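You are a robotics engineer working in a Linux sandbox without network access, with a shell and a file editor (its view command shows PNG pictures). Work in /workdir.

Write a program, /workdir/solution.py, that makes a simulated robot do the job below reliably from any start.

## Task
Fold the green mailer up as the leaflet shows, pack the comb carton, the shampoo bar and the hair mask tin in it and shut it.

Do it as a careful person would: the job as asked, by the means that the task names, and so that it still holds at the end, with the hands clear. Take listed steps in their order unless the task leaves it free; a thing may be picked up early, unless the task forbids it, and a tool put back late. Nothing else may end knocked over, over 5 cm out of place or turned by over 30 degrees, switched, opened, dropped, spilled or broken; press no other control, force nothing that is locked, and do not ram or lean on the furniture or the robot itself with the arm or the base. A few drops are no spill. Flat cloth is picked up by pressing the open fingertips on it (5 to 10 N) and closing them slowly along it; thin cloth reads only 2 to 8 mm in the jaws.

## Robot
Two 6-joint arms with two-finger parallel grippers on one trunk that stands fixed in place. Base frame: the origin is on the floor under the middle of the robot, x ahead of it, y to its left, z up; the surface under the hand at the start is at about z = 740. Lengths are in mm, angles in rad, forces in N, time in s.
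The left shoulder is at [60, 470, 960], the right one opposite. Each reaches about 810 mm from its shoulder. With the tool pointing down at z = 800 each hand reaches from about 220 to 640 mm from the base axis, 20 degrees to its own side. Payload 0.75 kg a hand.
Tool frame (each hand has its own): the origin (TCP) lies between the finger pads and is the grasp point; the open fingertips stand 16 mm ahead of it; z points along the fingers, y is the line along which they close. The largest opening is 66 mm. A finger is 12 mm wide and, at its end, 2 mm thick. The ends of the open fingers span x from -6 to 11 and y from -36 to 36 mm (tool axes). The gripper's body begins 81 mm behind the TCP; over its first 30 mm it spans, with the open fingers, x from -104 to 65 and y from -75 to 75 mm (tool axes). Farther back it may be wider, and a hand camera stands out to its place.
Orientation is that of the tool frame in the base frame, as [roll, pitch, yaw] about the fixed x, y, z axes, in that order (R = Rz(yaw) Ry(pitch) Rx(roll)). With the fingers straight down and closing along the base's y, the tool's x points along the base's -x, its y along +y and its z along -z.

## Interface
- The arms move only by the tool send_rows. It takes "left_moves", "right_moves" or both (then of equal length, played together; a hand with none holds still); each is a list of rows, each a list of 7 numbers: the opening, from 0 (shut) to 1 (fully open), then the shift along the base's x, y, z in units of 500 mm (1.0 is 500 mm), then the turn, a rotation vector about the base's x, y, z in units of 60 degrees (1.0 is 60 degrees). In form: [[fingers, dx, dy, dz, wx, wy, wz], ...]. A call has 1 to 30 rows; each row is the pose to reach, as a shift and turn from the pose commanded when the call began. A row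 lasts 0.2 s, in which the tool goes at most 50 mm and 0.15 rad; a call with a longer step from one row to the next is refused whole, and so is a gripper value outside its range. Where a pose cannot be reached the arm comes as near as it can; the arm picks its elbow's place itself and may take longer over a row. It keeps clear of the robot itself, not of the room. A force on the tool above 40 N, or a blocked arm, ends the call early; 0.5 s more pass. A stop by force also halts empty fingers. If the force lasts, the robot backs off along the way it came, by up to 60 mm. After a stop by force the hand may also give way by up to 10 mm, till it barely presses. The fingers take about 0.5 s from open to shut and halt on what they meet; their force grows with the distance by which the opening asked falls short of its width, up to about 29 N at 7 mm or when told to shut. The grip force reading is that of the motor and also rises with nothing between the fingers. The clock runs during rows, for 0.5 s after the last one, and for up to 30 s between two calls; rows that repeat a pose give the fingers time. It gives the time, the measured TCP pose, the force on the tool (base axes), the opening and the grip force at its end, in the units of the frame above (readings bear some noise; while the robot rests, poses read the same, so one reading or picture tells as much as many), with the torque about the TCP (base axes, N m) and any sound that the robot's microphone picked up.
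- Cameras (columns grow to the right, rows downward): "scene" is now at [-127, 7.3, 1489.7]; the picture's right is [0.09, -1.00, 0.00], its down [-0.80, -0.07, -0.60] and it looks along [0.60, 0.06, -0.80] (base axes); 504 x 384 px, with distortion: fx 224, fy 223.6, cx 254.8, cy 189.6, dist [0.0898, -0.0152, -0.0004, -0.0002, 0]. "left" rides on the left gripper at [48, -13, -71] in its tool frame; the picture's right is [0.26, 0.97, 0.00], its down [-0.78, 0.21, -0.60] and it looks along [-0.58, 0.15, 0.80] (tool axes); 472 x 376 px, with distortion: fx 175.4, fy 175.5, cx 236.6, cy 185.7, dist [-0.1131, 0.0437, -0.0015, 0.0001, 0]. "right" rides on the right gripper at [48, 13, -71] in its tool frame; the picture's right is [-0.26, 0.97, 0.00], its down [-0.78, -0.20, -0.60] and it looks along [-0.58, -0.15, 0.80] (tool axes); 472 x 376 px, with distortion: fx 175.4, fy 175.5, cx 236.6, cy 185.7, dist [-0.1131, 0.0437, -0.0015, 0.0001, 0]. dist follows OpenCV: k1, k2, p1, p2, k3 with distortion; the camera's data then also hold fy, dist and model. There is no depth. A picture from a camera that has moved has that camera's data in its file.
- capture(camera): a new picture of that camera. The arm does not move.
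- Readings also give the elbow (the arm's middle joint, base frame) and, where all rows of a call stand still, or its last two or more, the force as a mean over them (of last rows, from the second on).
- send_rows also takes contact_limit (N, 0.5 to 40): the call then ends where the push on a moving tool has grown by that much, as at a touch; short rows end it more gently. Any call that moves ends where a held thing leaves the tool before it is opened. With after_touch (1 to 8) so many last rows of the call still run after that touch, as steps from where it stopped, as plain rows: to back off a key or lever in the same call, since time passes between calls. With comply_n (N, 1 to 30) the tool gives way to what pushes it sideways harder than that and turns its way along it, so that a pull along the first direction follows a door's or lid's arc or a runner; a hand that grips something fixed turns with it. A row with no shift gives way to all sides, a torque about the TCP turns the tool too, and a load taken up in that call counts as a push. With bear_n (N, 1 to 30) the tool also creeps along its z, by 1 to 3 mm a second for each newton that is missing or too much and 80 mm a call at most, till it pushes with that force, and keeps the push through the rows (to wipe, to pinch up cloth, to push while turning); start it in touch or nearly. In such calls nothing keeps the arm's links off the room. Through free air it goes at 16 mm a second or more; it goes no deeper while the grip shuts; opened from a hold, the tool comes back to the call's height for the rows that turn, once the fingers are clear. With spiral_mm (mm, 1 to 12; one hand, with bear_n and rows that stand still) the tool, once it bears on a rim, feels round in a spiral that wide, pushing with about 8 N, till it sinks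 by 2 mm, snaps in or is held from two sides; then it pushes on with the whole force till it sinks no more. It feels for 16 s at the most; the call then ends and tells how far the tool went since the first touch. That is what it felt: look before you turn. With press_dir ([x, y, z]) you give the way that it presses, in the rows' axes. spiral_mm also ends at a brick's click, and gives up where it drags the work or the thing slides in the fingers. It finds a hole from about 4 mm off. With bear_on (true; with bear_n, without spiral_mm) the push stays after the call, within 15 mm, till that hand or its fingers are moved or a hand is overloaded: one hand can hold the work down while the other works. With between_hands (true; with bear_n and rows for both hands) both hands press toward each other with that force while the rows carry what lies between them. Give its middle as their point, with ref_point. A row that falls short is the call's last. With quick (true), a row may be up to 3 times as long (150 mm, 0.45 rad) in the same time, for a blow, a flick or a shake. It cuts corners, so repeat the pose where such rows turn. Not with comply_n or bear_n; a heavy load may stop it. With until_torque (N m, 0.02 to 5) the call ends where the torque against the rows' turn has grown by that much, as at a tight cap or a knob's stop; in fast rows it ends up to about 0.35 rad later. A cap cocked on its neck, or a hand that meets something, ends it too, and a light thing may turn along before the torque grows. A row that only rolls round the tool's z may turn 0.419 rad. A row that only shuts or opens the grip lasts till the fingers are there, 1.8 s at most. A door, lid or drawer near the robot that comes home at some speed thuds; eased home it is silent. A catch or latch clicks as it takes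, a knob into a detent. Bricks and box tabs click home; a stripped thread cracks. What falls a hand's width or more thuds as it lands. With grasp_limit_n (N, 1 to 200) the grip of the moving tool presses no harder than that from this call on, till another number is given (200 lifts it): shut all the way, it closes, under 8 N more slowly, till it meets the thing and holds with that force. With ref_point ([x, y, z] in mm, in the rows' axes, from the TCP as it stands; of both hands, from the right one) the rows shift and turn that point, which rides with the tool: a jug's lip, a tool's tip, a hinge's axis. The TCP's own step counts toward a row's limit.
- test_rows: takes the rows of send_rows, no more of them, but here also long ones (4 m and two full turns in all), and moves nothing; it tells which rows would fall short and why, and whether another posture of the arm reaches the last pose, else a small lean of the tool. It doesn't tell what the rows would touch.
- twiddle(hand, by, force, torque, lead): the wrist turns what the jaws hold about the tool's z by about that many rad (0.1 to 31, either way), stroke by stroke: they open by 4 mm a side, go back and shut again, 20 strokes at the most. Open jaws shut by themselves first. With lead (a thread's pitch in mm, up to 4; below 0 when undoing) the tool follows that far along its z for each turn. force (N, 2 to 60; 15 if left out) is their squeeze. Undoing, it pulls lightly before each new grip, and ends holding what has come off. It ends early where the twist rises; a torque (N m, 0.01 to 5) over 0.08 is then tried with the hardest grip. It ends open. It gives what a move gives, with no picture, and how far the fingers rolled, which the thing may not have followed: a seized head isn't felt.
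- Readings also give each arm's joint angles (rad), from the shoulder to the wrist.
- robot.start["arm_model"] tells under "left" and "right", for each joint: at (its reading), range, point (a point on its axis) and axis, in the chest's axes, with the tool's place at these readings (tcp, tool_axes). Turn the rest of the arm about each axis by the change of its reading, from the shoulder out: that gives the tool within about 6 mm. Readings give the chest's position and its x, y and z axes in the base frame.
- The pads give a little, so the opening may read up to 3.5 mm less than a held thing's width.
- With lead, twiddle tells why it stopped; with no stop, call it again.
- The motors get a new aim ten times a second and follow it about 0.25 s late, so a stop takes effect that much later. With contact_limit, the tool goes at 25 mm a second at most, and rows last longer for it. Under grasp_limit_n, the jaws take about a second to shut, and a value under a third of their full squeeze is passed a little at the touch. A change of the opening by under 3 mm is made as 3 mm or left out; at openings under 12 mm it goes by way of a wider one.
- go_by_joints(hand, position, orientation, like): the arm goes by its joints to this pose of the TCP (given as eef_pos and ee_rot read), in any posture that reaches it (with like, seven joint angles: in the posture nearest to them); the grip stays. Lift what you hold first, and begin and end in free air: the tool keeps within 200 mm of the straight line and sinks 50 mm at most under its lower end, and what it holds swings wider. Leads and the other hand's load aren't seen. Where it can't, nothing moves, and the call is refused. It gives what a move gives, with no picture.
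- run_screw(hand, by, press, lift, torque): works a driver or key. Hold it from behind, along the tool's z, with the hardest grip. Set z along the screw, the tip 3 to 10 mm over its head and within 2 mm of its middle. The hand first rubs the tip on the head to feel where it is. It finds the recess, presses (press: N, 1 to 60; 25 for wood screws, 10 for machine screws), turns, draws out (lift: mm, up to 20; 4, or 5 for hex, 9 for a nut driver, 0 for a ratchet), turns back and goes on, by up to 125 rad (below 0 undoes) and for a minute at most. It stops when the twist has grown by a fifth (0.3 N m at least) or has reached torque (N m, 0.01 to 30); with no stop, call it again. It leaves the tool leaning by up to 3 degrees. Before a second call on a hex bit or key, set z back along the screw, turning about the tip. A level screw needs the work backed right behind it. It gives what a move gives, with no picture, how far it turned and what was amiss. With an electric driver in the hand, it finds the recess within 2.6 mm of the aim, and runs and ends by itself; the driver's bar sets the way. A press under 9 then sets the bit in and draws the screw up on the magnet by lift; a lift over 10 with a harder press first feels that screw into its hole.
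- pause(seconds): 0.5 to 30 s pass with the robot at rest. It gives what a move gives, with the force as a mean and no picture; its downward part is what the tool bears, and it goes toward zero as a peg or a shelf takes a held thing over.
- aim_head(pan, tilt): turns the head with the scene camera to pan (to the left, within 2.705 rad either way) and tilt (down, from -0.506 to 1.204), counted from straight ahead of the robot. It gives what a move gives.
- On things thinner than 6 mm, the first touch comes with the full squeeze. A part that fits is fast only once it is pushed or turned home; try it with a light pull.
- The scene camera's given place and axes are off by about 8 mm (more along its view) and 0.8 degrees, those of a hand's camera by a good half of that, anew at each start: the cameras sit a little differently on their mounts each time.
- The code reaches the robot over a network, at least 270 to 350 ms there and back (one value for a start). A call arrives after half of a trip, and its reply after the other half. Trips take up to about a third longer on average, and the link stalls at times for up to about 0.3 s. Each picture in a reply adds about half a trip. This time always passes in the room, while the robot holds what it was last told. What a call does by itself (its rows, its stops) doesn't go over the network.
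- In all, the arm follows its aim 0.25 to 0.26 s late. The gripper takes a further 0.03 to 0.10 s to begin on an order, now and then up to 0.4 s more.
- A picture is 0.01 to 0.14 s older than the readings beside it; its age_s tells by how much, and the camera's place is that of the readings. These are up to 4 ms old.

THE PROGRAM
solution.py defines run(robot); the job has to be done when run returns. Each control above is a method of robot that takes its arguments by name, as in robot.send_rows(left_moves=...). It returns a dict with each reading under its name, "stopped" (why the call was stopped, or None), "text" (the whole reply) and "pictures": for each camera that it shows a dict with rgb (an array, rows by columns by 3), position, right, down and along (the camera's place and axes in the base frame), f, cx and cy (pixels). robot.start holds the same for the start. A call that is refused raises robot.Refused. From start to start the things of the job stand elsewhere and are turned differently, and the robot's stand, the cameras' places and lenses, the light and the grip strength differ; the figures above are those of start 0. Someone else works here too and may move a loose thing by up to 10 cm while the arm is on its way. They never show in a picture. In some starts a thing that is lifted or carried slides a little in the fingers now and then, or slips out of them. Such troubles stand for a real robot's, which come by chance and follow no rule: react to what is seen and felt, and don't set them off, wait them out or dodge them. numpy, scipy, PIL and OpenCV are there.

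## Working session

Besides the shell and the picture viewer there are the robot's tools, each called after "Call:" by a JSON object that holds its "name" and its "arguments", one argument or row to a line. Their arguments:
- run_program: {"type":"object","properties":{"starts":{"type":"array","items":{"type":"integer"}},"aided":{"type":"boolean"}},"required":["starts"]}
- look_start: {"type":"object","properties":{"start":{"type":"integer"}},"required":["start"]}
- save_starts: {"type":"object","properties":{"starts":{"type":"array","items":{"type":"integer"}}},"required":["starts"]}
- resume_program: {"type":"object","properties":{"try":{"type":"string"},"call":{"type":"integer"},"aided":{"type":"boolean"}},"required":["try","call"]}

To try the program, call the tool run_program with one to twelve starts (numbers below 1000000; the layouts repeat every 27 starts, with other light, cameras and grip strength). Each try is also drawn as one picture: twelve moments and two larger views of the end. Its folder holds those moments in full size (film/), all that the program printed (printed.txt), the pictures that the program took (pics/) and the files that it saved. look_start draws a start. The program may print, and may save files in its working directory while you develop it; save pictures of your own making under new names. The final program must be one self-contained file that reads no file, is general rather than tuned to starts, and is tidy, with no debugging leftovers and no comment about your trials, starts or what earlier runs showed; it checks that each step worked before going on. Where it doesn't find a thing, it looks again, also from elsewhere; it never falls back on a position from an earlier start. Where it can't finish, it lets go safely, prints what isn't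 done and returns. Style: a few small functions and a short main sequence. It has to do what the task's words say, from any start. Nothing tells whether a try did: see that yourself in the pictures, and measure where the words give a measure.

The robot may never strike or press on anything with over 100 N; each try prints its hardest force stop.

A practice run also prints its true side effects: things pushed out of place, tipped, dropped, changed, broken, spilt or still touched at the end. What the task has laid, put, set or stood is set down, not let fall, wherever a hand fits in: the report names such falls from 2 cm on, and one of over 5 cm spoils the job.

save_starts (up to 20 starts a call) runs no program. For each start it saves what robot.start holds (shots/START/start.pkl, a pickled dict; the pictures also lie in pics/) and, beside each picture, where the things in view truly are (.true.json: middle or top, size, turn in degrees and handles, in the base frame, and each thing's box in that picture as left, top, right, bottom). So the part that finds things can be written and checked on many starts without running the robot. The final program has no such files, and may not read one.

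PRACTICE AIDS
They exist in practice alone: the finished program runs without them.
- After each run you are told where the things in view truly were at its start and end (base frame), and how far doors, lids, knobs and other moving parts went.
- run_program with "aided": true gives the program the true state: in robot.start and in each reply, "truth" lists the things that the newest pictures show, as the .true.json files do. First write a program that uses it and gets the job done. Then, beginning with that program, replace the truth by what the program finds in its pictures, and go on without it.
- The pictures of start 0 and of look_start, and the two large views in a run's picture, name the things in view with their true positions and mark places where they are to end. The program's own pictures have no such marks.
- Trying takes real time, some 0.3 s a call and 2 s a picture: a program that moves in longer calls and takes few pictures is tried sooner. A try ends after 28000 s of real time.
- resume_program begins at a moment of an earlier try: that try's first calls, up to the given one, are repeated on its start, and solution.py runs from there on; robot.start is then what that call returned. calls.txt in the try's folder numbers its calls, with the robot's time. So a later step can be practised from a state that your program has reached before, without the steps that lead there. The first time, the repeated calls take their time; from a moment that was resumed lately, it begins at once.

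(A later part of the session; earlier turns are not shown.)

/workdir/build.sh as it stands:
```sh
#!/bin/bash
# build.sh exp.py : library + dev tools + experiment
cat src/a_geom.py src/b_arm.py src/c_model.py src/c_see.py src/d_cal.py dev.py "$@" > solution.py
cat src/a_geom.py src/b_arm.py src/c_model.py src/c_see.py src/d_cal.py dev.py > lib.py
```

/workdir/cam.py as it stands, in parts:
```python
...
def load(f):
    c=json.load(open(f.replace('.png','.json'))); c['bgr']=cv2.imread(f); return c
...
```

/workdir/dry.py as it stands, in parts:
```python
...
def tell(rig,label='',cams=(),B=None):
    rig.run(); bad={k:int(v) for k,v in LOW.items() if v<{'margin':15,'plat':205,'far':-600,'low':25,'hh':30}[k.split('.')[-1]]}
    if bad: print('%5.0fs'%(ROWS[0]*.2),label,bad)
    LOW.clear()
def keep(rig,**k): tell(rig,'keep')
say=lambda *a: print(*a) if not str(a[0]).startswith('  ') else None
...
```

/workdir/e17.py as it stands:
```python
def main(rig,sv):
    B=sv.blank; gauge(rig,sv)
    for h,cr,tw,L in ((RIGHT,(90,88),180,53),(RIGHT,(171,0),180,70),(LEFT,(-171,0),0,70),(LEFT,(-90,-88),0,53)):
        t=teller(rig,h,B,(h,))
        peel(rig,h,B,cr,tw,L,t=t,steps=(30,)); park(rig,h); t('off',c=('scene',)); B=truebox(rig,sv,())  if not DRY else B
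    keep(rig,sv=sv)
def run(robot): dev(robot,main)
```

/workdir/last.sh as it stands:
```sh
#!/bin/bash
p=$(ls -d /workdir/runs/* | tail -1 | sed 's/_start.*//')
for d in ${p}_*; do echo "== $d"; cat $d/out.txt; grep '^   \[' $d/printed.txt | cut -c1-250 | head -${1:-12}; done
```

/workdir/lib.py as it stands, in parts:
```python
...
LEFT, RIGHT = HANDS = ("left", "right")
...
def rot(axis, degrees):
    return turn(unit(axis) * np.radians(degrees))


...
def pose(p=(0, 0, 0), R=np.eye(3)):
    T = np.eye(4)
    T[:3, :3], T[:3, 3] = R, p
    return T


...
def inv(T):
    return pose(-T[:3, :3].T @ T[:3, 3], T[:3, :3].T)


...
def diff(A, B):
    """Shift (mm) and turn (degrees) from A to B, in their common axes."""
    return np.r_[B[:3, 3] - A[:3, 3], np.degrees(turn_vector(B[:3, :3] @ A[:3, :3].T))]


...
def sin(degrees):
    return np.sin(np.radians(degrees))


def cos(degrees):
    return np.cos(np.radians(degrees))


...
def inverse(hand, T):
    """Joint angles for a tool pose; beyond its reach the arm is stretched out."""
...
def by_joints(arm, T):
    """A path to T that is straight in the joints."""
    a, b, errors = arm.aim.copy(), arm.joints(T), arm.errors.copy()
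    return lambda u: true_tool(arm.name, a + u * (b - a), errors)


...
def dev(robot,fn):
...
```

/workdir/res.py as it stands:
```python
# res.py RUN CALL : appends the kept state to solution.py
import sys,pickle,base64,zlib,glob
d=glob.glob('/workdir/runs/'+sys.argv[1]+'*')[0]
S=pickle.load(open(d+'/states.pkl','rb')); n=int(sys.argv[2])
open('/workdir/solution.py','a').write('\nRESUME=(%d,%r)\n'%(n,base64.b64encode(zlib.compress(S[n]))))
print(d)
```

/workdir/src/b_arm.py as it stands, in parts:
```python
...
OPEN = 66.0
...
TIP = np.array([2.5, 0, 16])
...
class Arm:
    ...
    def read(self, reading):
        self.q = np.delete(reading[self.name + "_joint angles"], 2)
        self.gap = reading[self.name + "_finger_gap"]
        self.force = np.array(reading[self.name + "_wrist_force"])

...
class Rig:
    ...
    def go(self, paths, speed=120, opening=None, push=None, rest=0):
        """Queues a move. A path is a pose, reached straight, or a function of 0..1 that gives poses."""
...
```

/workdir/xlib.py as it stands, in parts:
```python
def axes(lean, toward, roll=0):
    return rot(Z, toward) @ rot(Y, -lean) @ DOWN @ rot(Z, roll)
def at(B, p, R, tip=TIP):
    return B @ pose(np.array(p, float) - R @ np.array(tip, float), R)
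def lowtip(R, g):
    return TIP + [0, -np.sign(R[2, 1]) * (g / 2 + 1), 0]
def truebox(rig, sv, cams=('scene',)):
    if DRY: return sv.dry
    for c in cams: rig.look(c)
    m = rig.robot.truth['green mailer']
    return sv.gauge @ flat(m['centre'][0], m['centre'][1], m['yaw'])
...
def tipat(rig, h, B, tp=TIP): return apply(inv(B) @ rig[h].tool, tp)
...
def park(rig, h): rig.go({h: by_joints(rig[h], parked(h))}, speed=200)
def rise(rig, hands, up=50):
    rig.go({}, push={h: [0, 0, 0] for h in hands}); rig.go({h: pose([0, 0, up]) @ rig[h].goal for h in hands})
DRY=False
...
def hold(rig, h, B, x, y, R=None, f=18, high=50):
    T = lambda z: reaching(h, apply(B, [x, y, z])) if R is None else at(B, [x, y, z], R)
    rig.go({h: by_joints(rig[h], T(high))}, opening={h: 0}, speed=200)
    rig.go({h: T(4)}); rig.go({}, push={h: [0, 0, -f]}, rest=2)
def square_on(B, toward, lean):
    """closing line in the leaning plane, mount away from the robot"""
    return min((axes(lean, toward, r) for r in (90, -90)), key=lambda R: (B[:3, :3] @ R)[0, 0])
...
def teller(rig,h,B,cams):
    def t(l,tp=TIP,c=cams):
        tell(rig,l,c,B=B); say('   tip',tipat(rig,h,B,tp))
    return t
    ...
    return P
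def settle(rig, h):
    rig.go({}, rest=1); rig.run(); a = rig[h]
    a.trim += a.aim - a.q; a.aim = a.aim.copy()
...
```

View /workdir/v/a.png

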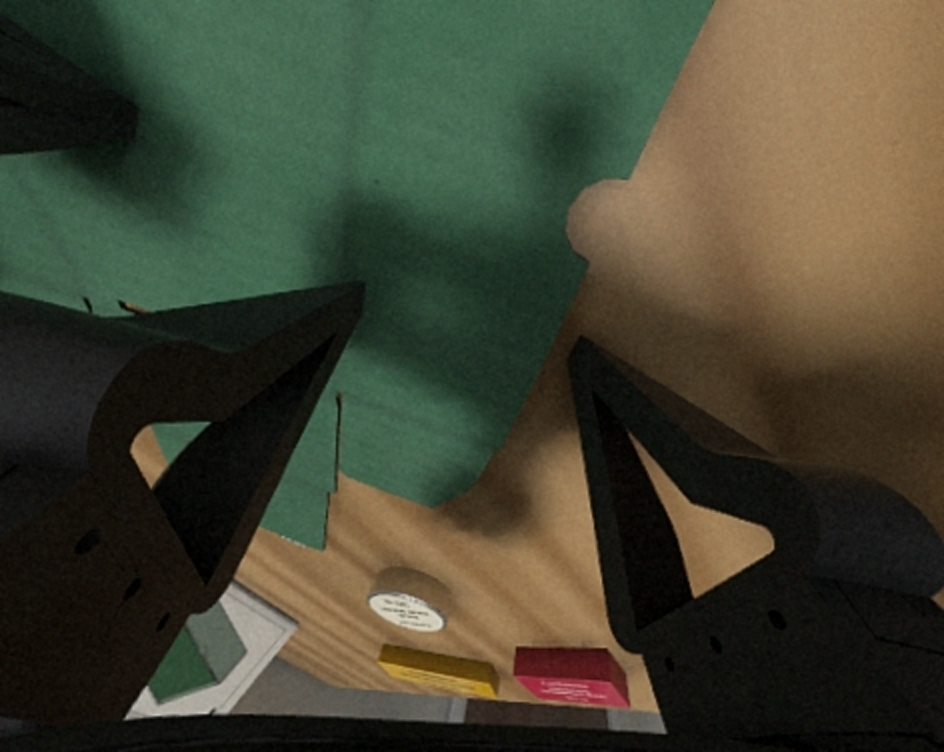

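Call:
{"name": "resume_program", "arguments": {
  "try": "runs/011_start9",
  "call": 32,
  "aided": true
}}

```text
start 9: the program ran to its end; ended at 139 s after 33 calls; force stops 0; side effects: none; picture: runs/031_start9/film.png
truly, at the start (base frame, mm): green mailer middle [345.0, -78.0, 741.0], turned -98.0 degrees; comb carton middle [568.0, 249.0, 748.0], turned 157.0 degrees; green mailer inside top [349.0, -79.0, 743.0], turned -98.0 degrees; shampoo bar middle [431.0, 246.0, 750.0], turned 174.0 degrees; hair mask tin middle [485.0, 117.0, 749.0], turned -18.0 degrees; green mailer left inner wall middle [374.0, 126.0, 741.0], turned to 0.0 degrees (shut 90.0, open 0.0); green mailer front wall middle [252.0, -65.0, 741.0], turned to 0.0 degrees (shut 90.0, open 0.0); green mailer back wall middle [439.0, -91.0, 741.0], turned to -0.0 degrees (shut 90.0, open 0.0); green mailer right outer wall middle [327.0, -206.0, 741.0], turned to -0.0 degrees (shut 90.0, open 0.0); green mailer left wall top middle [368.0, 88.0, 741.0], turned to 0.0 degrees (shut 90.0, open 0.0); green mailer right front ear middle [237.0, -180.0, 741.0], turned to -0.0 degrees (shut 90.0, open 0.0); green mailer right back ear middle [421.0, -206.0, 741.0], turned to 0.0 degrees (shut 90.0, open 0.0); green mailer right wall top middle [322.0, -244.0, 741.0], turned to 0.0 degrees (shut 90.0, open 0.0); green mailer left outer wall middle [363.0, 50.0, 741.0], turned to -0.0 degrees (shut 90.0, open 0.0); green mailer left front ear middle [269.0, 50.0, 741.0], turned to -0.0 degrees (shut 90.0, open 0.0); green mailer left back ear middle [453.0, 24.0, 741.0], turned to 0.0 degrees (shut 90.0, open 0.0)
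truly, at the end (base frame, mm): green mailer middle [358.0, -92.0, 742.0], turned -96.0 degrees; comb carton middle [568.0, 249.0, 748.0], turned 157.0 degrees; green mailer inside top [362.0, -93.0, 743.0], turned -96.0 degrees; shampoo bar middle [431.0, 246.0, 750.0], turned 174.0 degrees; hair mask tin middle [485.0, 117.0, 749.0], turned -18.0 degrees; green mailer right inner wall middle [338.0, -297.0, 745.0], turned to 7.6 degrees (shut 90.0, open 0.0); green mailer right wall top middle [342.0, -259.0, 742.0], turned to -1.3 degrees (shut 90.0, open 0.0); green mailer right outer wall middle [345.0, -221.0, 742.0], turned to 0.1 degrees (shut 90.0, open 0.0); green mailer right back ear middle [439.0, -217.0, 742.0], turned to 0.1 degrees (shut 90.0, open 0.0); green mailer right front ear middle [254.0, -199.0, 742.0], turned to 0.0 degrees (shut 90.0, open 0.0); green mailer right lid wing middle [534.0, -219.0, 742.0], turned to 0.1 degrees (shut 90.0, open 0.0); green mailer left inner wall middle [378.0, 113.0, 742.0], turned to 0.0 degrees (shut 90.0, open 0.0); green mailer back wall middle [452.0, -102.0, 742.0], turned to -0.0 degrees (shut 90.0, open 0.0); green mailer left wall top middle [375.0, 75.0, 742.0], turned to -0.0 degrees (shut 90.0, open 0.0); green mailer front wall middle [264.0, -83.0, 742.0], turned to -0.0 degrees (shut 90.0, open 0.0); green mailer left outer wall middle [371.0, 36.0, 742.0], turned to 0.0 degrees (shut 90.0, open 0.0)
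truly, parts that move: green mailer left inner wall turns from 90 (shut) to 0 (open) degrees: 0 at the start, 0 to 0.4 on the way, 0 at the end; green mailer front wall turns from 90 (shut) to 0 (open) degrees: 0 at the start, -0.1 to 0 on the way, -0 at the end; green mailer back wall turns from 90 (shut) to 0 (open) degrees: -0 at the start, -0 to -0 on the way, -0 at the end; green mailer right outer wall turns from 90 (shut) to 0 (open) degrees: -0 at the start, -0 to 0.1 on the way, 0.1 at the end; green mailer left wall top turns from 90 (shut) to 0 (open) degrees: 0 at the start, -0.1 to 0 on the way, -0 at the end; green mailer right front ear turns from 90 (shut) to 0 (open) degrees: -0 at the start, -0 to -0 on the way, 0 at the end; green mailer right back ear turns from 90 (shut) to 0 (open) degrees: 0 at the start, -0.2 to 0.1 on the way, 0.1 at the end; green mailer right wall top turns from 90 (shut) to 0 (open) degrees: 0 at the start, -1.5 to 0.6 on the way, -1.3 at the end
```

```bash
cd /workdir; ./last.sh
```

```text
== /workdir/runs/031_start9
   d [ 3.6  1.8  2.5  0.3 -0.7 -0.1]
[35 84s] down box[345, -78, 742] -98 t0 |  | r [111  91   3] e[ 1 -1  4] F[ 7  7 25] g66
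   A [76.7 91.   4.7] B [143.4  91.    1.9] grip 0.0
[36 86s] shut box[345, -77, 742] -98 t0 |  | r [111  89   3] e[ 2 -3 -1] F[-2 -2  0] g51
   A [84.6 88.9  3.8] B [136.5  88.7   1.8] grip 0.0
[38 88s] lift 30 box[345, -77, 742] -98 t0 |  | r [107  88  13] e[ 2 -3  0] F[-14 -14  19] g43
   A [87.2 88.5  2.9] B [126.3  88.5  23.5] grip 0.0
[41 94s] off box[350, -67, 742] -97 t0 | 
   tip [258.4  38.6 221.8]
   d [ 0.5  0.2 -0.3 -0.1  0.  -0.2]
[43 99s] down box[350, -67, 742] -97 t0 |  | r [210   0   0] e[0 0 1] F[ 5  3 19] g66
   A [176.    0.6   1.7] B [242.9   0.3  -0.8] grip 0.1
[44 100s] shut box[350, -68, 742] -97 t0 |  | r [209   0   1] e[0 0 0] F[-6 -4  8] g63
   A [177.1   0.5   2. ] B [240.7  -0.   -0.4] grip 5.3
[46 103s] lift 30 box[350, -68, 742] -97 t0 | RI29 | r [204   0  19] e[ 0  0 -1] F[-7 -9 18] g62
   A [176.    0.4   4.3] B [232.1   0.   33.5] grip 9.5
[49 108s] off box[350, -67, 742] -97 t0 | RT-1 RI7
   tip [271.1  30.3 222. ]
   d [ 4.  -3.2  2.2 -0.4 -0.6  0. ]
[51 114s] down box[350, -67, 742] -97 t0 | RT-1 RI7 | l [-209    3    2] e[-2 -2  2] F[-3  3 26] g66
   A [-175.3    2.6    3.4] B [-242.1    2.6    0.6] grip 0.0
[52 115s] shut box[350, -69, 742] -97 t0 | RT-1 RI7 | l [-209    2    3] e[-2 -2  1] F[-1  4  2] g60
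   A [-177.8    2.5    3.8] B [-238.6    2.3    1.5] grip 3.7
[54 118s] lift 30 box[350, -69, 742] -97 t0 | RT-1 RI7 | l [-203    2   14] e[-2 -2 -7] F[-10  16  11] g45
   A [-182.6    1.8    3.7] B [-223.4    1.7   24.8] grip 0.1
[57 123s] off box[351, -75, 742] -97 t0 | RT-1 RI7
   tip [-402.6  -53.8  223.2]
   d [ 2.4 -5.4  4.  -0.8 -0.5 -0.1]
[59 129s] down box[353, -78, 742] -97 t0 | RT-1 RI7 | l [-108  -85    6] e[-1 -1  6] F[ 2 -5 33] g66
   A [-74.4 -85.1   7.2] B [-141.3  -85.2    3.9] grip 0.5
[60 131s] shut box[353, -80, 742] -97 t0 | RT-1 RI7 | l [-110  -86    5] e[-4 -1 -1] F[0 3 0] g53
   A [-82.3 -86.    6.3] B [-136.1  -86.2    3.8] grip 0.1
[62 133s] lift 30 box[354, -83, 742] -97 t0 | RT-1 RI7 | l [-104  -87   14] e[-3 -2 -2] F[-9 26 20] g44
   A [-83.5 -86.7   3.2] B [-123.3  -86.4   23.9] grip 0.1
[65 139s] off box[358, -92, 742] -96 t0 | RT-1 RI7
   tip [-408.6  -56.4  223.5]
KEPT at call 65
```

```bash
cd /workdir; python3 - <<'EOF'
import pickle,numpy as np
L=pickle.load(open('runs/031_start9/log.pkl','rb'))
o=L[1][3]; print({k:v for k,v in o.items() if k.startswith('right')}); print(o['text'])
EOF
```

```text
{'right_eef_pos': [413.6, -195.8, 763.1], 'right_ee_rot': [3.129, 0.054, 3.033], 'right_wrist_force': [-4.2, -4.5, 5.5], 'right_ft_torque': [-0.21, 0.17, 0.02], 'right_finger_gap': 65.9, 'right_finger_force': 0.0, 'right_joint angles': [0.672, 0.616, 0.0, 1.721, -0.042, 0.759, 0.81], 'right_elbow': [234.1, -332.0, 1171.1], "right joints allow a turn about the tool's z of": [2.269, -3.84]}
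t: 82.1
left_eef_pos: [343.4, 341.4, 976.3]
left_ee_rot: [3.096, 0.16, 2.627]
left_wrist_force: [2.2, -0.5, -0.9]
left_ft_torque: [-0.14, -0.06, -0.03]
left_finger_gap: 65.9
left_finger_force: 0.0
left_joint angles: [0.449, -0.216, 0.0, 2.101, -0.038, 1.094, -0.049]
left_elbow: [54.1, 473.0, 1266.0]
right_eef_pos: [413.6, -195.8, 763.1]
right_ee_rot: [3.129, 0.054, 3.033]
right_wrist_force: [-4.2, -4.5, 5.5]
right_ft_torque: [-0.21, 0.17, 0.02]
right_finger_gap: 65.9
right_finger_force: 0.0
right_joint angles: [0.672, 0.616, 0.0, 1.721, -0.042, 0.759, 0.81]
right_elbow: [234.1, -332.0, 1171.1]
left joints allow a turn about the tool's z of: [2.967, -2.967]
right joints allow a turn about the tool's z of: [2.269, -3.84]
chest position: [-0.1, 0.1, 960.1]
chest axes: [[1.0, 0.0, 0.0], [0.0, 1.0, 0.0], [0.0, 0.0, 1.0]]
head pan, tilt: [0.087, 0.993]
```

```bash
cd /workdir; python3 - <<'EOF'
s=open('src/b_arm.py').read()
s=s.replace('''        self.q = np.delete(reading[self.name + "_joint angles"], 2)
''','''        axes = Rotation.from_euler("xyz", reading[self.name + "_ee_rot"]).as_matrix()
        self.q = inverse(self.name, pose(reading[self.name + "_eef_pos"], axes))
''')
open('src/b_arm.py','w').write(s)
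s=open('xlib.py').read()
s=s[:s.index('def settle')]
s+='''def sync(rig, h, rest=1):
    rig.go({}, rest=rest); rig.run(); a = rig[h]; say('   je', np.round(np.degrees(a.q - a.aim), 2).tolist(), 'e', diff(a.goal, a.tool)[:3]); a.aim = a.q.copy()
def peel(rig, h, B, crease, toward, length, P=14, N=7, gap=4, tilt=4.5, steps=(35,), t=None, speed=60, roll=None, high=25, slow=12):
    w = np.array([cos(toward), sin(toward), 0]); c = np.r_[crease, 1.5]; ax = np.cross(w, Z) * np.sign((rot(np.cross(w, Z), 1) @ -w)[2])
    R = min((axes(0, toward, r) for r in (90, -90)), key=lambda R: (B[:3, :3] @ R)[0, 0]) if roll is None else axes(0, toward, roll)
    s = np.sign(R[:, 1] @ w)
    A = lambda g: TIP + [0, s * (g / 2 + 1), 0]
    Bt = TIP - [0, s * 33, 0]; b = c - w * (length + gap) - 1.5 * Z
    U = lambda z, tl: at(B, b + z * Z, rot(ax, -tl) @ R, Bt)
    T = lambda ang, z=-2: B @ pose(z * Z) @ pose(c) @ pose(R=rot(ax, ang)) @ pose(-c + w * gap / 2 * min(1, ang / 2)) @ inv(B) @ U(0, 2.5)
    def show(l, cams=()):
        tell(rig, l, cams, B=B); g = rig[h].gap
        say('   A', tipat(rig, h, B, A(g)), 'B', tipat(rig, h, B, TIP - [0, s * g / 2, 0]), 'grip', rig.reply[h + '_finger_force'] if not DRY else 0)
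    rig.go({h: by_joints(rig[h], U(high, tilt))}, speed=200, opening={h: OPEN}); sync(rig, h)
    rig.go({h: U(-2, tilt)}, speed=40); rig.go({}, push={h: [0, 0, -P]}, rest=1); show('down')
    rig.go({h: T(0)}, speed=slow, opening={h: 45}); rig.go({h: lambda u: T(2 * u)}, speed=slow)
    a0 = 2
    for a1 in steps:
        rig.go({h: lambda u: T(a0 + (a1 - a0) * u)}, speed=speed); rig.run(grasp_limit_n=N); show('lift %d' % a1, (h,)); a0 = a1
    rig.go({}, opening={h: OPEN}, push={h: [0, 0, 0]}, rest=2); rig.run(grasp_limit_n=200)
    rig.go({h: T(a0 / 2, 50)})
'''
s=s.replace("rig.go({h: T(0)}, speed=slow, opening={h: 45}); rig.go({h: lambda u: T(2 * u)}, speed=slow)","rig.go({h: T(0)}, speed=slow/3, opening={h: 45}); rig.go({h: lambda u: T(2 * u)}, speed=slow/3)")
open('xlib.py','w').write(s)
EOF
python3 dry.py e17.py 011 32 && ./build.sh xlib.py e17.py && python3 res.py 011 32
```

```text
   34s down {'l.plat': 203}
   38s lift 30 {'l.plat': 194}
   41s off {'l.plat': 194}
rows time 41.2
/workdir/runs/011_start9
```

Call:
{"name": "resume_program", "arguments": {
  "try": "runs/011_start9",
  "call": 32,
  "aided": true
}}

```text
start 9: the program ran to its end; ended at 138 s after 27 calls; force stops 1, the hardest at 45 N; side effects: none; picture: runs/032_start9/film.png
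truly, at the start (base frame, mm): green mailer middle [345.0, -78.0, 741.0], turned -98.0 degrees; comb carton middle [568.0, 249.0, 748.0], turned 157.0 degrees; green mailer inside top [349.0, -79.0, 743.0], turned -98.0 degrees; shampoo bar middle [431.0, 246.0, 750.0], turned 174.0 degrees; hair mask tin middle [485.0, 117.0, 749.0], turned -18.0 degrees; green mailer left inner wall middle [374.0, 126.0, 741.0], turned to 0.0 degrees (shut 90.0, open 0.0); green mailer front wall middle [252.0, -65.0, 741.0], turned to 0.0 degrees (shut 90.0, open 0.0); green mailer back wall middle [439.0, -91.0, 741.0], turned to -0.0 degrees (shut 90.0, open 0.0); green mailer right outer wall middle [327.0, -206.0, 741.0], turned to -0.0 degrees (shut 90.0, open 0.0); green mailer left wall top middle [368.0, 88.0, 741.0], turned to 0.0 degrees (shut 90.0, open 0.0); green mailer right front ear middle [237.0, -180.0, 741.0], turned to -0.0 degrees (shut 90.0, open 0.0); green mailer right back ear middle [421.0, -206.0, 741.0], turned to 0.0 degrees (shut 90.0, open 0.0); green mailer right wall top middle [322.0, -244.0, 741.0], turned to 0.0 degrees (shut 90.0, open 0.0); green mailer left outer wall middle [363.0, 50.0, 741.0], turned to -0.0 degrees (shut 90.0, open 0.0); green mailer left front ear middle [269.0, 50.0, 741.0], turned to -0.0 degrees (shut 90.0, open 0.0); green mailer left back ear middle [453.0, 24.0, 741.0], turned to 0.0 degrees (shut 90.0, open 0.0)
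truly, at the end (base frame, mm): green mailer middle [356.0, -76.0, 742.0], turned -97.0 degrees; comb carton middle [568.0, 249.0, 748.0], turned 157.0 degrees; green mailer inside top [360.0, -77.0, 743.0], turned -97.0 degrees; shampoo bar middle [431.0, 246.0, 750.0], turned 174.0 degrees; hair mask tin middle [485.0, 117.0, 749.0], turned -18.0 degrees; green mailer left front ear middle [278.0, 51.0, 746.0], turned to 9.5 degrees (shut 90.0, open 0.0); green mailer left outer wall middle [373.0, 52.0, 742.0], turned to 0.1 degrees (shut 90.0, open 0.0); green mailer left wall top middle [377.0, 90.0, 742.0], turned to -0.0 degrees (shut 90.0, open 0.0); green mailer front wall middle [263.0, -64.0, 742.0], turned to 0.0 degrees (shut 90.0, open 0.0); green mailer left inner wall middle [382.0, 128.0, 742.0], turned to 0.0 degrees (shut 90.0, open 0.0); green mailer left back ear middle [463.0, 27.0, 742.0], turned to 0.0 degrees (shut 90.0, open 0.0); green mailer back wall middle [450.0, -88.0, 742.0], turned to -0.0 degrees (shut 90.0, open 0.0); green mailer right front ear middle [249.0, -180.0, 742.0], turned to 0.0 degrees (shut 90.0, open 0.0); green mailer right inner wall middle [330.0, -281.0, 742.0], turned to 0.1 degrees (shut 90.0, open 0.0); green mailer right outer wall middle [340.0, -204.0, 742.0], turned to 0.0 degrees (shut 90.0, open 0.0); green mailer right wall top middle [335.0, -243.0, 742.0], turned to -0.0 degrees (shut 90.0, open 0.0)
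truly, parts that move: green mailer left inner wall turns from 90 (shut) to 0 (open) degrees: 0 at the start, 0 to 0.2 on the way, 0 at the end; green mailer front wall turns from 90 (shut) to 0 (open) degrees: 0 at the start, 0 to 0 on the way, 0 at the end; green mailer back wall turns from 90 (shut) to 0 (open) degrees: -0 at the start, -0 to -0 on the way, -0 at the end; green mailer right outer wall turns from 90 (shut) to 0 (open) degrees: -0 at the start, -0 to -0 on the way, 0 at the end; green mailer left wall top turns from 90 (shut) to 0 (open) degrees: 0 at the start, -0.2 to 0 on the way, -0 at the end; green mailer right front ear turns from 90 (shut) to 0 (open) degrees: -0 at the start, -0 to -0 on the way, 0 at the end; green mailer right back ear turns from 90 (shut) to 0 (open) degrees: 0 at the start, 0 to 30.6 on the way, 9.9 at the end; green mailer right wall top turns from 90 (shut) to 0 (open) degrees: 0 at the start, 0 to 0 on the way, -0 at the end
```

```bash
cd /workdir; ./last.sh
```

```text
== /workdir/runs/032_start9
   je [0.01, 0.04, 0.0, 0.11, -0.11, 0.02] e [ 0.   0.4 -0.3]
[35 84s] down box[345, -78, 741] -98 t0 |  | r [115  87   1] e[ 1 -1  1] F[ 2  2 20] g66
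   A [81.8 87.   3.9] B [148.1  87.   -1. ] grip 0.0
[37 89s] lift 30 box[346, -77, 742] -98 t0 | rbe30 | r [112  89  15] e[3 1 4] F[-16 -18  25] g52
   A [88.3 88.6  2.2] B [135.8  88.8  26.8] grip 5.5
[40 94s] off box[350, -70, 742] -97 t0 | rbe9
   tip [258.6  38.7 221.4]
   je [-0.01, 0.11, -0.1, 0.1, 0.02, 0.07] e [ 0.2  0.3 -0.3]
[42 99s] down box[350, -70, 742] -97 t0 | rbe9 | r [213   0   1] e[1 0 1] F[ 7  4 25] g65
   A [179.6  -0.5   3.7] B [245.7  -0.5  -1.2] grip 0.0
[44 104s] lift 30 box[350, -70, 742] -97 t0 | rbe9 | r [209  -1  14] e[ 4 -1 -5] F[ -6 -10   8] g45
   A [187.9  -0.9   2.7] B [228.3  -0.9  24. ] grip 0.0
[47 110s] off box[353, -61, 742] -97 t0 | rbe9
   tip [267.9  30.3 221.8]
   je [-0.11, -0.13, 0.57, 0.05, -0.59, 0.02] e [-0.4  1.6 -1.2]
[49 115s] down box[353, -61, 742] -97 t0 |  | l [-213    0    3] e[-1  0  3] F[ 0  1 24] g66
   A [-179.    -0.4    5.9] B [-245.7   -0.2    0.6] grip 0.0
[51 120s] lift 30 box[353, -61, 742] -97 t0 |  | l [-211   -1   15] e[-6  0 -4] F[-10  17  15] g45
   A [-189.9   -0.5    3.6] B [-230.3   -0.7   25.1] grip 0.1
[54 125s] off box[354, -69, 742] -98 t0 | rbe9
   tip [-395.4  -57.1  221.6]
   je [0.11, 0.21, -0.09, -0.13, 0.11, 0.52] e [-0.8  0.1 -1.4]
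[56 131s] down box[354, -69, 742] -98 t0 |  | l [-115  -88    3] e[-1  0  3] F[  6 -12  24] g65
   A [-81.7 -88.6   6.1] B [-147.6  -88.4    1. ] grip 0.2
[58 136s] lift 30 box[355, -74, 742] -97 t0 | lfe30 | l [-111  -86   16] e[-2  2  6] F[-9 25 25] g51
   A [-87.3 -86.4   4.3] B [-133.5  -86.4   28.1] grip 7.2
decode(st[1])))).load(); k['rig'].robot=spy; k['rig'].reply=robot.start; fn(**k)
                                                                                                                       ~~^^^^^
  File "solution.py", line 748, in main
    peel(rig,h,B,cr,tw,L,t=t,steps=(30,)); park(rig,h); t('off',c=('scene',)); B=truebox(rig,sv,())  if not DRY else B
    ~~~~^^^^^^^^^^^^^^^^^^^^^^^^^^^^^^^^^
  File "solution.py", line 742, in peel
    rig.go({}, opening={h: OPEN}, push={h: [0, 0, 0]}, rest=2); rig.run(grasp_limit_n=200)
                                                                ~~~~~~~^^^^^^^^^^^^^^^^^^^
  File "solution.py", line 287, in run
    raise Failed(self.reply["stopped"] or "short")
<run_path>.Failed: stopped in row 2 (left hand): the force on the tool passed its limit at 45 N (the readings are from after the stop); the commanded pose is now the measured one

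   [59] ['stops so far: 1, the hardest at 45 N', 'stopped in row 2 (left hand): the force on the tool passed its limit at 45 N (the readings are from after the stop); the commanded pose is now the measured one']
```

```bash
cd /workdir; python3 - <<'EOF'
s=open('xlib.py').read()
s=s[:s.index('def peel')]
s+='''def peel(rig, h, B, crease, toward, length, P=11, N=7, gap=3.5, to=35, speed=60, roll=None, high=25, early=True, low=0.8):
    w = np.array([cos(toward), sin(toward), 0]); c = np.r_[crease, 1.5]; ax = np.cross(w, Z) * np.sign((rot(np.cross(w, Z), 1) @ -w)[2])
    R = min((axes(0, toward, r) for r in (90, -90)), key=lambda R: (B[:3, :3] @ R)[0, 0]) if roll is None else axes(0, toward, roll)
    s = np.sign(R[:, 1] @ w); g0 = min(OPEN, length + gap + 3)
    A = lambda g: TIP + [0, s * (g / 2 + 1), 0]
    Bt = TIP - [0, s * g0 / 2, 0]; b = c - w * (length + gap) - 1.5 * Z
    U = lambda z, d: at(B, b + z * Z, rot(ax, -np.degrees(d / g0)) @ R, Bt)
    T = lambda ang, z=-2: B @ pose(z * Z) @ pose(c) @ pose(R=rot(ax, ang)) @ pose(-c + w * (gap + 1) / 2 * min(1, ang / 2)) @ inv(B) @ U(0, 3)
    def show(l, cams=()):
        tell(rig, l, cams, B=B); g = rig[h].gap
        say('   A', tipat(rig, h, B, A(g)), 'B', tipat(rig, h, B, TIP - [0, s * g / 2, 0]), 'grip', rig.reply[h + '_finger_force'] if not DRY else 0)
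    d = 4.5 if early else 3 - low
    rig.go({h: by_joints(rig[h], U(high, d))}, speed=200, opening={h: g0}); sync(rig, h)
    rig.go({h: U(-2, d)}, speed=40); rig.go({}, push={h: [0, 0, -P]}, rest=1); show('down')
    if early: rig.go({h: T(0)}, speed=4, opening={h: g0 - 20}); rig.go({h: lambda u: T(2 * u)}, speed=4)
    else: rig.go({}, opening={h: g0 - 20}, rest=3)
    rig.go({h: lambda u: T(2 + (to - 2) * u)}, speed=speed); rig.run(grasp_limit_n=N); show('lift', (h,))
    rig.go({h: T(to, 3)}, opening={h: g0}, push={h: [0, 0, 0]}, rest=2); rig.run(grasp_limit_n=200)
    rig.go({h: T(to / 2, 50)})
def sweep(rig, h, B, crease, toward, length, start, to, lean=45, lean2=None, under=7, radius=None, g=30, dwell=20, t=None, stops=(), back=100, skew=0, z0=2.5):
    """pushes a partly raised panel over with the lower fingertip"""
    R = square_on(B, toward + skew, lean); tp = lowtip(R, g); w = np.array([cos(toward), sin(toward), 0]); c = np.r_[crease, 1.5]
    ax = np.cross(w, Z) * np.sign((rot(np.cross(w, Z), 1) @ -w)[2]); more = (lean if lean2 is None else lean2) - lean
    P = lambda p, a=0: at(B, p, rot(ax, -more * a / to) @ R, tp)
    arc = lambda a: c + rot(ax, a) @ (-w * np.interp(a, [start, 80], [length - under, radius or length - 14]) - 2.5 * Z)
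    near = c - w * (length + 8) + (z0 - 1.5) * Z
    rig.go({h: by_joints(rig[h], P(near + 30 * Z))}, speed=200, opening={h: g}); sync(rig, h)
    rig.go({h: P(near + 2 * Z)}, speed=60); rig.go({h: P(near + w * (8 + under + length * (1 - cos(start))) + 2 * Z)}, speed=40); t and t('under', tp)
    a0 = start
    for a1 in list(stops) + [to]:
        rig.go({h: lambda u: P(arc(a0 + (a1 - a0) * u), a0 + (a1 - a0) * u)}, speed=70, rest=dwell if a1 == to else 0); t and t(str(a1), tp); a0 = a1
    rig.go({h: lambda u: P(arc(to + (back - to) * u), to)}, speed=80)
    rig.go({h: pose(B[:3, :3] @ (30 * Z - 30 * w)) @ rig[h].goal})
'''
open('xlib.py','w').write(s)
EOF
cat > e18.py <<'EOF'
def main(rig,sv):
    rise(rig,[RIGHT]); B=truebox(rig,sv)
    peel(rig,RIGHT,B,(0,-59),90,63,gap=2.5,to=50); park(rig,RIGHT); tell(rig,'off',('scene',),B); B=truebox(rig,sv,())
    keep(rig,sv=sv)
    hold(rig,RIGHT,B,10,38)
    t=teller(rig,LEFT,B,('left',))
    sweep(rig,LEFT,B,(-45,-59),90,71,20,160,lean=45,t=t,stops=(90,)); park(rig,LEFT); t('off',c=('scene',))
    keep(rig,sv=sv)
def run(robot): dev(robot,main)
EOF
python3 dry.py e18.py 027 58 && ./build.sh xlib.py e18.py && python3 res.py 027 58
```

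```text
   28s under {'l.margin': 10, 'l.plat': 203}Traceback (most recent call last):
  File "/workdir/dry.py", line 26, in <module>
    k["sv"].dry=flat(360,-130,-143); main(**k); tell(k['rig'],'end'); print('rows time',ROWS[0]*.2)
                                     ~~~~^^^^^
  File "<string>", line 764, in main
  File "<string>", line 755, in sweep
  File "<string>", line 250, in go
Failed: the left hand cannot reach [361. -52. 821.]
```

```bash
cd /workdir; sed -i 's/lean=45,t=t/lean=25,t=t/' e18.py; python3 dry.py e18.py 027 58 && ./build.sh xlib.py e18.py && python3 res.py 027 58
```

```text
   21s 90 {'hh': 13}
   26s 160 {'l.margin': 10, 'hh': 1}
   30s off {'hh': 1}
rows time 29.6
/workdir/runs/027_start9
```

```bash
cd /workdir; sed -i 's/hold(rig,RIGHT,B,10,38)/hold(rig,RIGHT,B,0,35,R=square_on(B,-125,28))/; s/lean=25,t=t/lean=25,g=8,t=t/' e18.py; python3 dry.py e18.py 027 58 && ./build.sh xlib.py e18.py && python3 res.py 027 58
```

```text
   26s 160 {'hh': 18}
rows time 29.8
/workdir/runs/027_start9
```

Call:
{"name": "resume_program", "arguments": {
  "try": "runs/027_start9",
  "call": 58,
  "aided": true
}}

```text
start 9: the program ran to its end; ended at 176 s after 18 calls; force stops 0; side effects: order box is still touched; picture: runs/033_start9/film.png
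truly, at the start (base frame, mm): green mailer middle [345.0, -78.0, 741.0], turned -98.0 degrees; comb carton middle [568.0, 249.0, 748.0], turned 157.0 degrees; green mailer inside top [349.0, -79.0, 743.0], turned -98.0 degrees; shampoo bar middle [431.0, 246.0, 750.0], turned 174.0 degrees; hair mask tin middle [485.0, 117.0, 749.0], turned -18.0 degrees; green mailer left inner wall middle [374.0, 126.0, 741.0], turned to 0.0 degrees (shut 90.0, open 0.0); green mailer front wall middle [252.0, -65.0, 741.0], turned to 0.0 degrees (shut 90.0, open 0.0); green mailer back wall middle [439.0, -91.0, 741.0], turned to -0.0 degrees (shut 90.0, open 0.0); green mailer right outer wall middle [327.0, -206.0, 741.0], turned to -0.0 degrees (shut 90.0, open 0.0); green mailer left wall top middle [368.0, 88.0, 741.0], turned to 0.0 degrees (shut 90.0, open 0.0); green mailer right front ear middle [237.0, -180.0, 741.0], turned to -0.0 degrees (shut 90.0, open 0.0); green mailer right back ear middle [421.0, -206.0, 741.0], turned to 0.0 degrees (shut 90.0, open 0.0); green mailer right wall top middle [322.0, -244.0, 741.0], turned to 0.0 degrees (shut 90.0, open 0.0); green mailer left outer wall middle [363.0, 50.0, 741.0], turned to -0.0 degrees (shut 90.0, open 0.0); green mailer left front ear middle [269.0, 50.0, 741.0], turned to -0.0 degrees (shut 90.0, open 0.0); green mailer left back ear middle [453.0, 24.0, 741.0], turned to 0.0 degrees (shut 90.0, open 0.0)
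truly, at the end (base frame, mm): green mailer middle [379.0, -148.0, 741.0], turned -142.0 degrees; comb carton middle [568.0, 249.0, 748.0], turned 157.0 degrees; green mailer inside top [381.0, -151.0, 743.0], turned -142.0 degrees; shampoo bar middle [431.0, 246.0, 750.0], turned 174.0 degrees; hair mask tin middle [485.0, 117.0, 749.0], turned -18.0 degrees; green mailer back wall middle [437.0, -222.0, 741.0], turned to 0.0 degrees (shut 90.0, open 0.0); green mailer right back ear middle [345.0, -293.0, 742.0], turned to 0.2 degrees (shut 90.0, open 0.0); green mailer right outer wall middle [278.0, -228.0, 741.0], turned to -0.0 degrees (shut 90.0, open 0.0); green mailer left back ear middle [528.0, -149.0, 742.0], turned to 0.0 degrees (shut 90.0, open 0.0); green mailer front wall middle [320.0, -74.0, 742.0], turned to 0.1 degrees (shut 90.0, open 0.0); green mailer left outer wall middle [480.0, -68.0, 742.0], turned to 0.0 degrees (shut 90.0, open 0.0); green mailer lid middle [495.0, -295.0, 741.0], turned to -0.0 degrees (shut 90.0, open 0.0); green mailer right wall top middle [247.0, -252.0, 742.0], turned to 0.3 degrees (shut 90.0, open 0.0); green mailer right front ear middle [230.0, -147.0, 742.0], turned to 0.0 degrees (shut 90.0, open 0.0); green mailer left wall top middle [510.0, -44.0, 742.0], turned to 0.2 degrees (shut 90.0, open 0.0); green mailer right lid wing middle [410.0, -362.0, 742.0], turned to 0.0 degrees (shut 90.0, open 0.0)
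truly, parts that move: green mailer left inner wall turns from 90 (shut) to 0 (open) degrees: 0 at the start, 0 to 0.1 on the way, 0.1 at the end; green mailer front wall turns from 90 (shut) to 0 (open) degrees: 0 at the start, -1.3 to 0.1 on the way, 0.1 at the end; green mailer back wall turns from 90 (shut) to 0 (open) degrees: -0 at the start, -0 to -0 on the way, 0 at the end; green mailer right outer wall turns from 90 (shut) to 0 (open) degrees: -0 at the start, -0 to -0 on the way, -0 at the end; green mailer left wall top turns from 90 (shut) to 0 (open) degrees: 0 at the start, 0 to 0.3 on the way, 0.2 at the end; green mailer right front ear turns from 90 (shut) to 0 (open) degrees: -0 at the start, -0 to -0 on the way, 0 at the end; green mailer right back ear turns from 90 (shut) to 0 (open) degrees: 0 at the start, 0 to 0.2 on the way, 0.2 at the end; green mailer right wall top turns from 90 (shut) to 0 (open) degrees: 0 at the start, 0 to 0.3 on the way, 0.3 at the end
```

```bash
cd /workdir; ./last.sh
```

```text
== /workdir/runs/033_start9
   je [-0.04, 0.03, -0.03, -0.16, 0.05, 0.15] e [ 0.7 -0.5 -0.1]
[62 140s] down box[365, -132, 742] -142 t0 |  | r [  1 -91   2] e[1 0 2] F[ 4  6 21] g65
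   A [  0.9 -57.9   4.2] B [   0.5 -124.1   -0.2] grip 0.0
[64 146s] lift box[366, -136, 742] -141 t0 |  | r [  3 -82  20] e[ 2 -3 -3] F[-10  -6  13] g45
   A [  2.6 -65.7   3.2] B [  2.5 -96.9  36.8] grip 0.0
[67 152s] off box[375, -143, 742] -141 t0 | 
KEPT at call 67
   je [-0.07, 0.04, 0.03, -0.04, -0.11, -0.01] e [ 0.6  0.3 -0.3]
[70 161s] under box[379, -148, 741] -142 t0 |  | l [ -46 -119    5] e[-1 -5 -1] F[-14  27  11] g9 | r [ 4 38  3] e[ 4  3 -1] F[ 2 -3 15] g0
   tip [ -45.8 -123.9    3.3]
[72 164s] 90 box[379, -148, 741] -142 t0 |  | l [-45 -60  59] e[ 0 -3 -2] F[-11  20   2] g8 | r [ 4 38  2] e[ 4  3 -2] F[ 1 -4 15] g0
   tip [-45.1 -64.2  56.8]
[74 170s] 160 box[379, -148, 741] -142 t0 |  | l [-45  -3  24] e[ 0 -1 -1] F[-12  21   3] g8 | r [ 4 38  2] e[ 4  3 -2] F[ 1 -3 14] g0
   tip [-44.7  -7.8  22. ]
[76 176s] off box[379, -148, 741] -142 t0 |  | r [ 4 38  2] e[ 4  3 -2] F[ 1 -4 14] g0
   tip [-280.5 -394.6  221.2]
KEPT at call 76
```

```bash
cd /workdir; python3 - <<'EOF'
s=open('xlib.py').read()
s=s.replace("""    else: rig.go({}, opening={h: g0 - 20}, rest=3)
""","""    else: rig.go({h: T(0)}, speed=4, opening={h: g0 - 20}, rest=4); rig.run(grasp_limit_n=N); show('shut')
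""")
s=s.replace("T = lambda ang, z=-2: B @ pose(z * Z) @ pose(c) @ pose(R=rot(ax, ang)) @ pose(-c + w * (gap + 1) / 2 * min(1, ang / 2)) @ inv(B) @ U(0, 3)","T = lambda ang, z=-2: B @ pose(z * Z) @ pose(c) @ pose(R=rot(ax, ang)) @ pose(-c + w * (gap + 1) / 2 * min(1, ang / 2)) @ inv(B) @ U(0, 3 if early else 3 - low)")
s=s.replace("""    rig.go({h: T(to, 3)}, opening={h: g0}, push={h: [0, 0, 0]}, rest=2); rig.run(grasp_limit_n=200)
    rig.go({h: T(to / 2, 50)})""","""    rig.go({h: T(to, 6)}, opening={h: min(OPEN, rig[h].gap + 5)}, push={h: [0, 0, 0]}, rest=1)
    rig.go({h: T(to * 0.7, 50)}); rig.run(grasp_limit_n=200)""")
s=s.replace("rig.go({h: lambda u: T(2 + (to - 2) * u)}, speed=speed)","rig.go({h: lambda u: T(to * u) if not early else T(2 + (to - 2) * u)}, speed=speed)")
open('xlib.py','w').write(s)
EOF
sed -i 's/gap=2.5,to=50)/gap=2.5,to=50,early=False,low=0.7,N=8,P=13)/' e18.py; python3 dry.py e18.py 027 58 && ./build.sh xlib.py e18.py && python3 res.py 027 58
```

```text
   24s 160 {'hh': 18}
rows time 27.6
/workdir/runs/027_start9
```

Call:
{"name": "resume_program", "arguments": {
  "try": "runs/027_start9",
  "call": 58,
  "aided": true
}}

```text
start 9: the program ran to its end; ended at 175 s after 19 calls; force stops 0; side effects: order box is still touched; picture: runs/034_start9/film.png
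truly, at the start (base frame, mm): green mailer middle [345.0, -78.0, 741.0], turned -98.0 degrees; comb carton middle [568.0, 249.0, 748.0], turned 157.0 degrees; green mailer inside top [349.0, -79.0, 743.0], turned -98.0 degrees; shampoo bar middle [431.0, 246.0, 750.0], turned 174.0 degrees; hair mask tin middle [485.0, 117.0, 749.0], turned -18.0 degrees; green mailer left inner wall middle [374.0, 126.0, 741.0], turned to 0.0 degrees (shut 90.0, open 0.0); green mailer front wall middle [252.0, -65.0, 741.0], turned to 0.0 degrees (shut 90.0, open 0.0); green mailer back wall middle [439.0, -91.0, 741.0], turned to -0.0 degrees (shut 90.0, open 0.0); green mailer right outer wall middle [327.0, -206.0, 741.0], turned to -0.0 degrees (shut 90.0, open 0.0); green mailer left wall top middle [368.0, 88.0, 741.0], turned to 0.0 degrees (shut 90.0, open 0.0); green mailer right front ear middle [237.0, -180.0, 741.0], turned to -0.0 degrees (shut 90.0, open 0.0); green mailer right back ear middle [421.0, -206.0, 741.0], turned to 0.0 degrees (shut 90.0, open 0.0); green mailer right wall top middle [322.0, -244.0, 741.0], turned to 0.0 degrees (shut 90.0, open 0.0); green mailer left outer wall middle [363.0, 50.0, 741.0], turned to -0.0 degrees (shut 90.0, open 0.0); green mailer left front ear middle [269.0, 50.0, 741.0], turned to -0.0 degrees (shut 90.0, open 0.0); green mailer left back ear middle [453.0, 24.0, 741.0], turned to 0.0 degrees (shut 90.0, open 0.0)
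truly, at the end (base frame, mm): green mailer middle [367.0, -135.0, 741.0], turned -142.0 degrees; comb carton middle [568.0, 249.0, 748.0], turned 157.0 degrees; green mailer inside top [369.0, -139.0, 743.0], turned -142.0 degrees; shampoo bar middle [431.0, 246.0, 750.0], turned 174.0 degrees; hair mask tin middle [485.0, 117.0, 749.0], turned -18.0 degrees; green mailer back wall middle [426.0, -210.0, 741.0], turned to 0.0 degrees (shut 90.0, open 0.0); green mailer right back ear middle [334.0, -281.0, 742.0], turned to 0.0 degrees (shut 90.0, open 0.0); green mailer right outer wall middle [266.0, -216.0, 742.0], turned to 0.0 degrees (shut 90.0, open 0.0); green mailer left back ear middle [516.0, -136.0, 742.0], turned to 0.0 degrees (shut 90.0, open 0.0); green mailer front wall middle [308.0, -62.0, 741.0], turned to -0.0 degrees (shut 90.0, open 0.0); green mailer left outer wall middle [468.0, -55.0, 742.0], turned to 0.0 degrees (shut 90.0, open 0.0); green mailer lid middle [483.0, -282.0, 741.0], turned to -0.0 degrees (shut 90.0, open 0.0); green mailer right wall top middle [235.0, -240.0, 742.0], turned to -0.0 degrees (shut 90.0, open 0.0); green mailer right front ear middle [218.0, -135.0, 742.0], turned to 0.0 degrees (shut 90.0, open 0.0); green mailer left wall top middle [498.0, -31.0, 742.0], turned to 0.3 degrees (shut 90.0, open 0.0); green mailer right lid wing middle [398.0, -350.0, 742.0], turned to 0.0 degrees (shut 90.0, open 0.0)
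truly, parts that move: green mailer left inner wall turns from 90 (shut) to 0 (open) degrees: 0 at the start, 0 to 0.1 on the way, 0.1 at the end; green mailer front wall turns from 90 (shut) to 0 (open) degrees: 0 at the start, 0 to 0.1 on the way, -0 at the end; green mailer back wall turns from 90 (shut) to 0 (open) degrees: -0 at the start, -0 to -0 on the way, 0 at the end; green mailer right outer wall turns from 90 (shut) to 0 (open) degrees: -0 at the start, -0 to -0 on the way, 0 at the end; green mailer left wall top turns from 90 (shut) to 0 (open) degrees: 0 at the start, 0 to 0.3 on the way, 0.3 at the end; green mailer right front ear turns from 90 (shut) to 0 (open) degrees: -0 at the start, -0 to -0 on the way, 0 at the end; green mailer right back ear turns from 90 (shut) to 0 (open) degrees: 0 at the start, 0 to 0 on the way, 0 at the end; green mailer right wall top turns from 90 (shut) to 0 (open) degrees: 0 at the start, 0 to 0 on the way, -0 at the end
```

```bash
cd /workdir; ./last.sh
```

```text
== /workdir/runs/034_start9
   je [-0.12, 0.14, -0.26, 0.12, 0.33, 0.21] e [ 0.6 -0.2 -0. ]
[62 140s] down box[364, -132, 742] -142 t0 |  | r [  0 -91   1] e[0 1 2] F[ 6 10 21] g66
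   A [  0.3 -56.9   2.6] B [   0.4 -123.8    0.2] grip 0.4
[63 142s] shut box[364, -132, 742] -141 t0 |  | r [  0 -90   1] e[0 2 2] F[ 2  2 11] g63
   A [  0.4 -57.3   2.7] B [   0.1 -120.8    0.2] grip 4.7
[65 145s] lift box[364, -131, 742] -141 t0 |  | r [  1 -77  20] e[ 1  2 -3] F[-8 -8 16] g45
   A [  0.8 -61.    2.7] B [  0.4 -92.1  36.7] grip 0.0
[68 150s] off box[364, -131, 742] -141 t0 | 
KEPT at call 68
   je [-0.09, -0.03, 0.36, 0.06, -0.38, 0.15] e [-0.1  1.2 -1.1]
[71 160s] under box[367, -135, 741] -142 t0 |  | l [ -45 -120    5] e[ 0 -6 -1] F[-14  24   9] g9 | r [ 4 37  3] e[ 4  2 -1] F[-4 -7 20] g0
   tip [ -45.3 -124.7    3.4]
[73 162s] 90 box[367, -136, 741] -142 t0 |  | l [-45 -59  58] e[ 0 -2 -2] F[-11  20   3] g8 | r [ 4 37  2] e[ 4  2 -2] F[-3 -5 15] g0
   tip [-44.9 -64.   56.3]
[75 169s] 160 box[367, -135, 741] -142 t0 |  | l [-46  -3  24] e[-1 -1 -2] F[-12  19   4] g8 | r [ 4 37  2] e[ 4  2 -2] F[-2 -5 16] g0
   tip [-45.7  -7.2  21.7]
[77 175s] off box[367, -135, 741] -142 t0 |  | r [ 4 37  2] e[ 4  2 -2] F[-2 -5 16] g0
   tip [-280.4 -378.8  222.4]
KEPT at call 77
```

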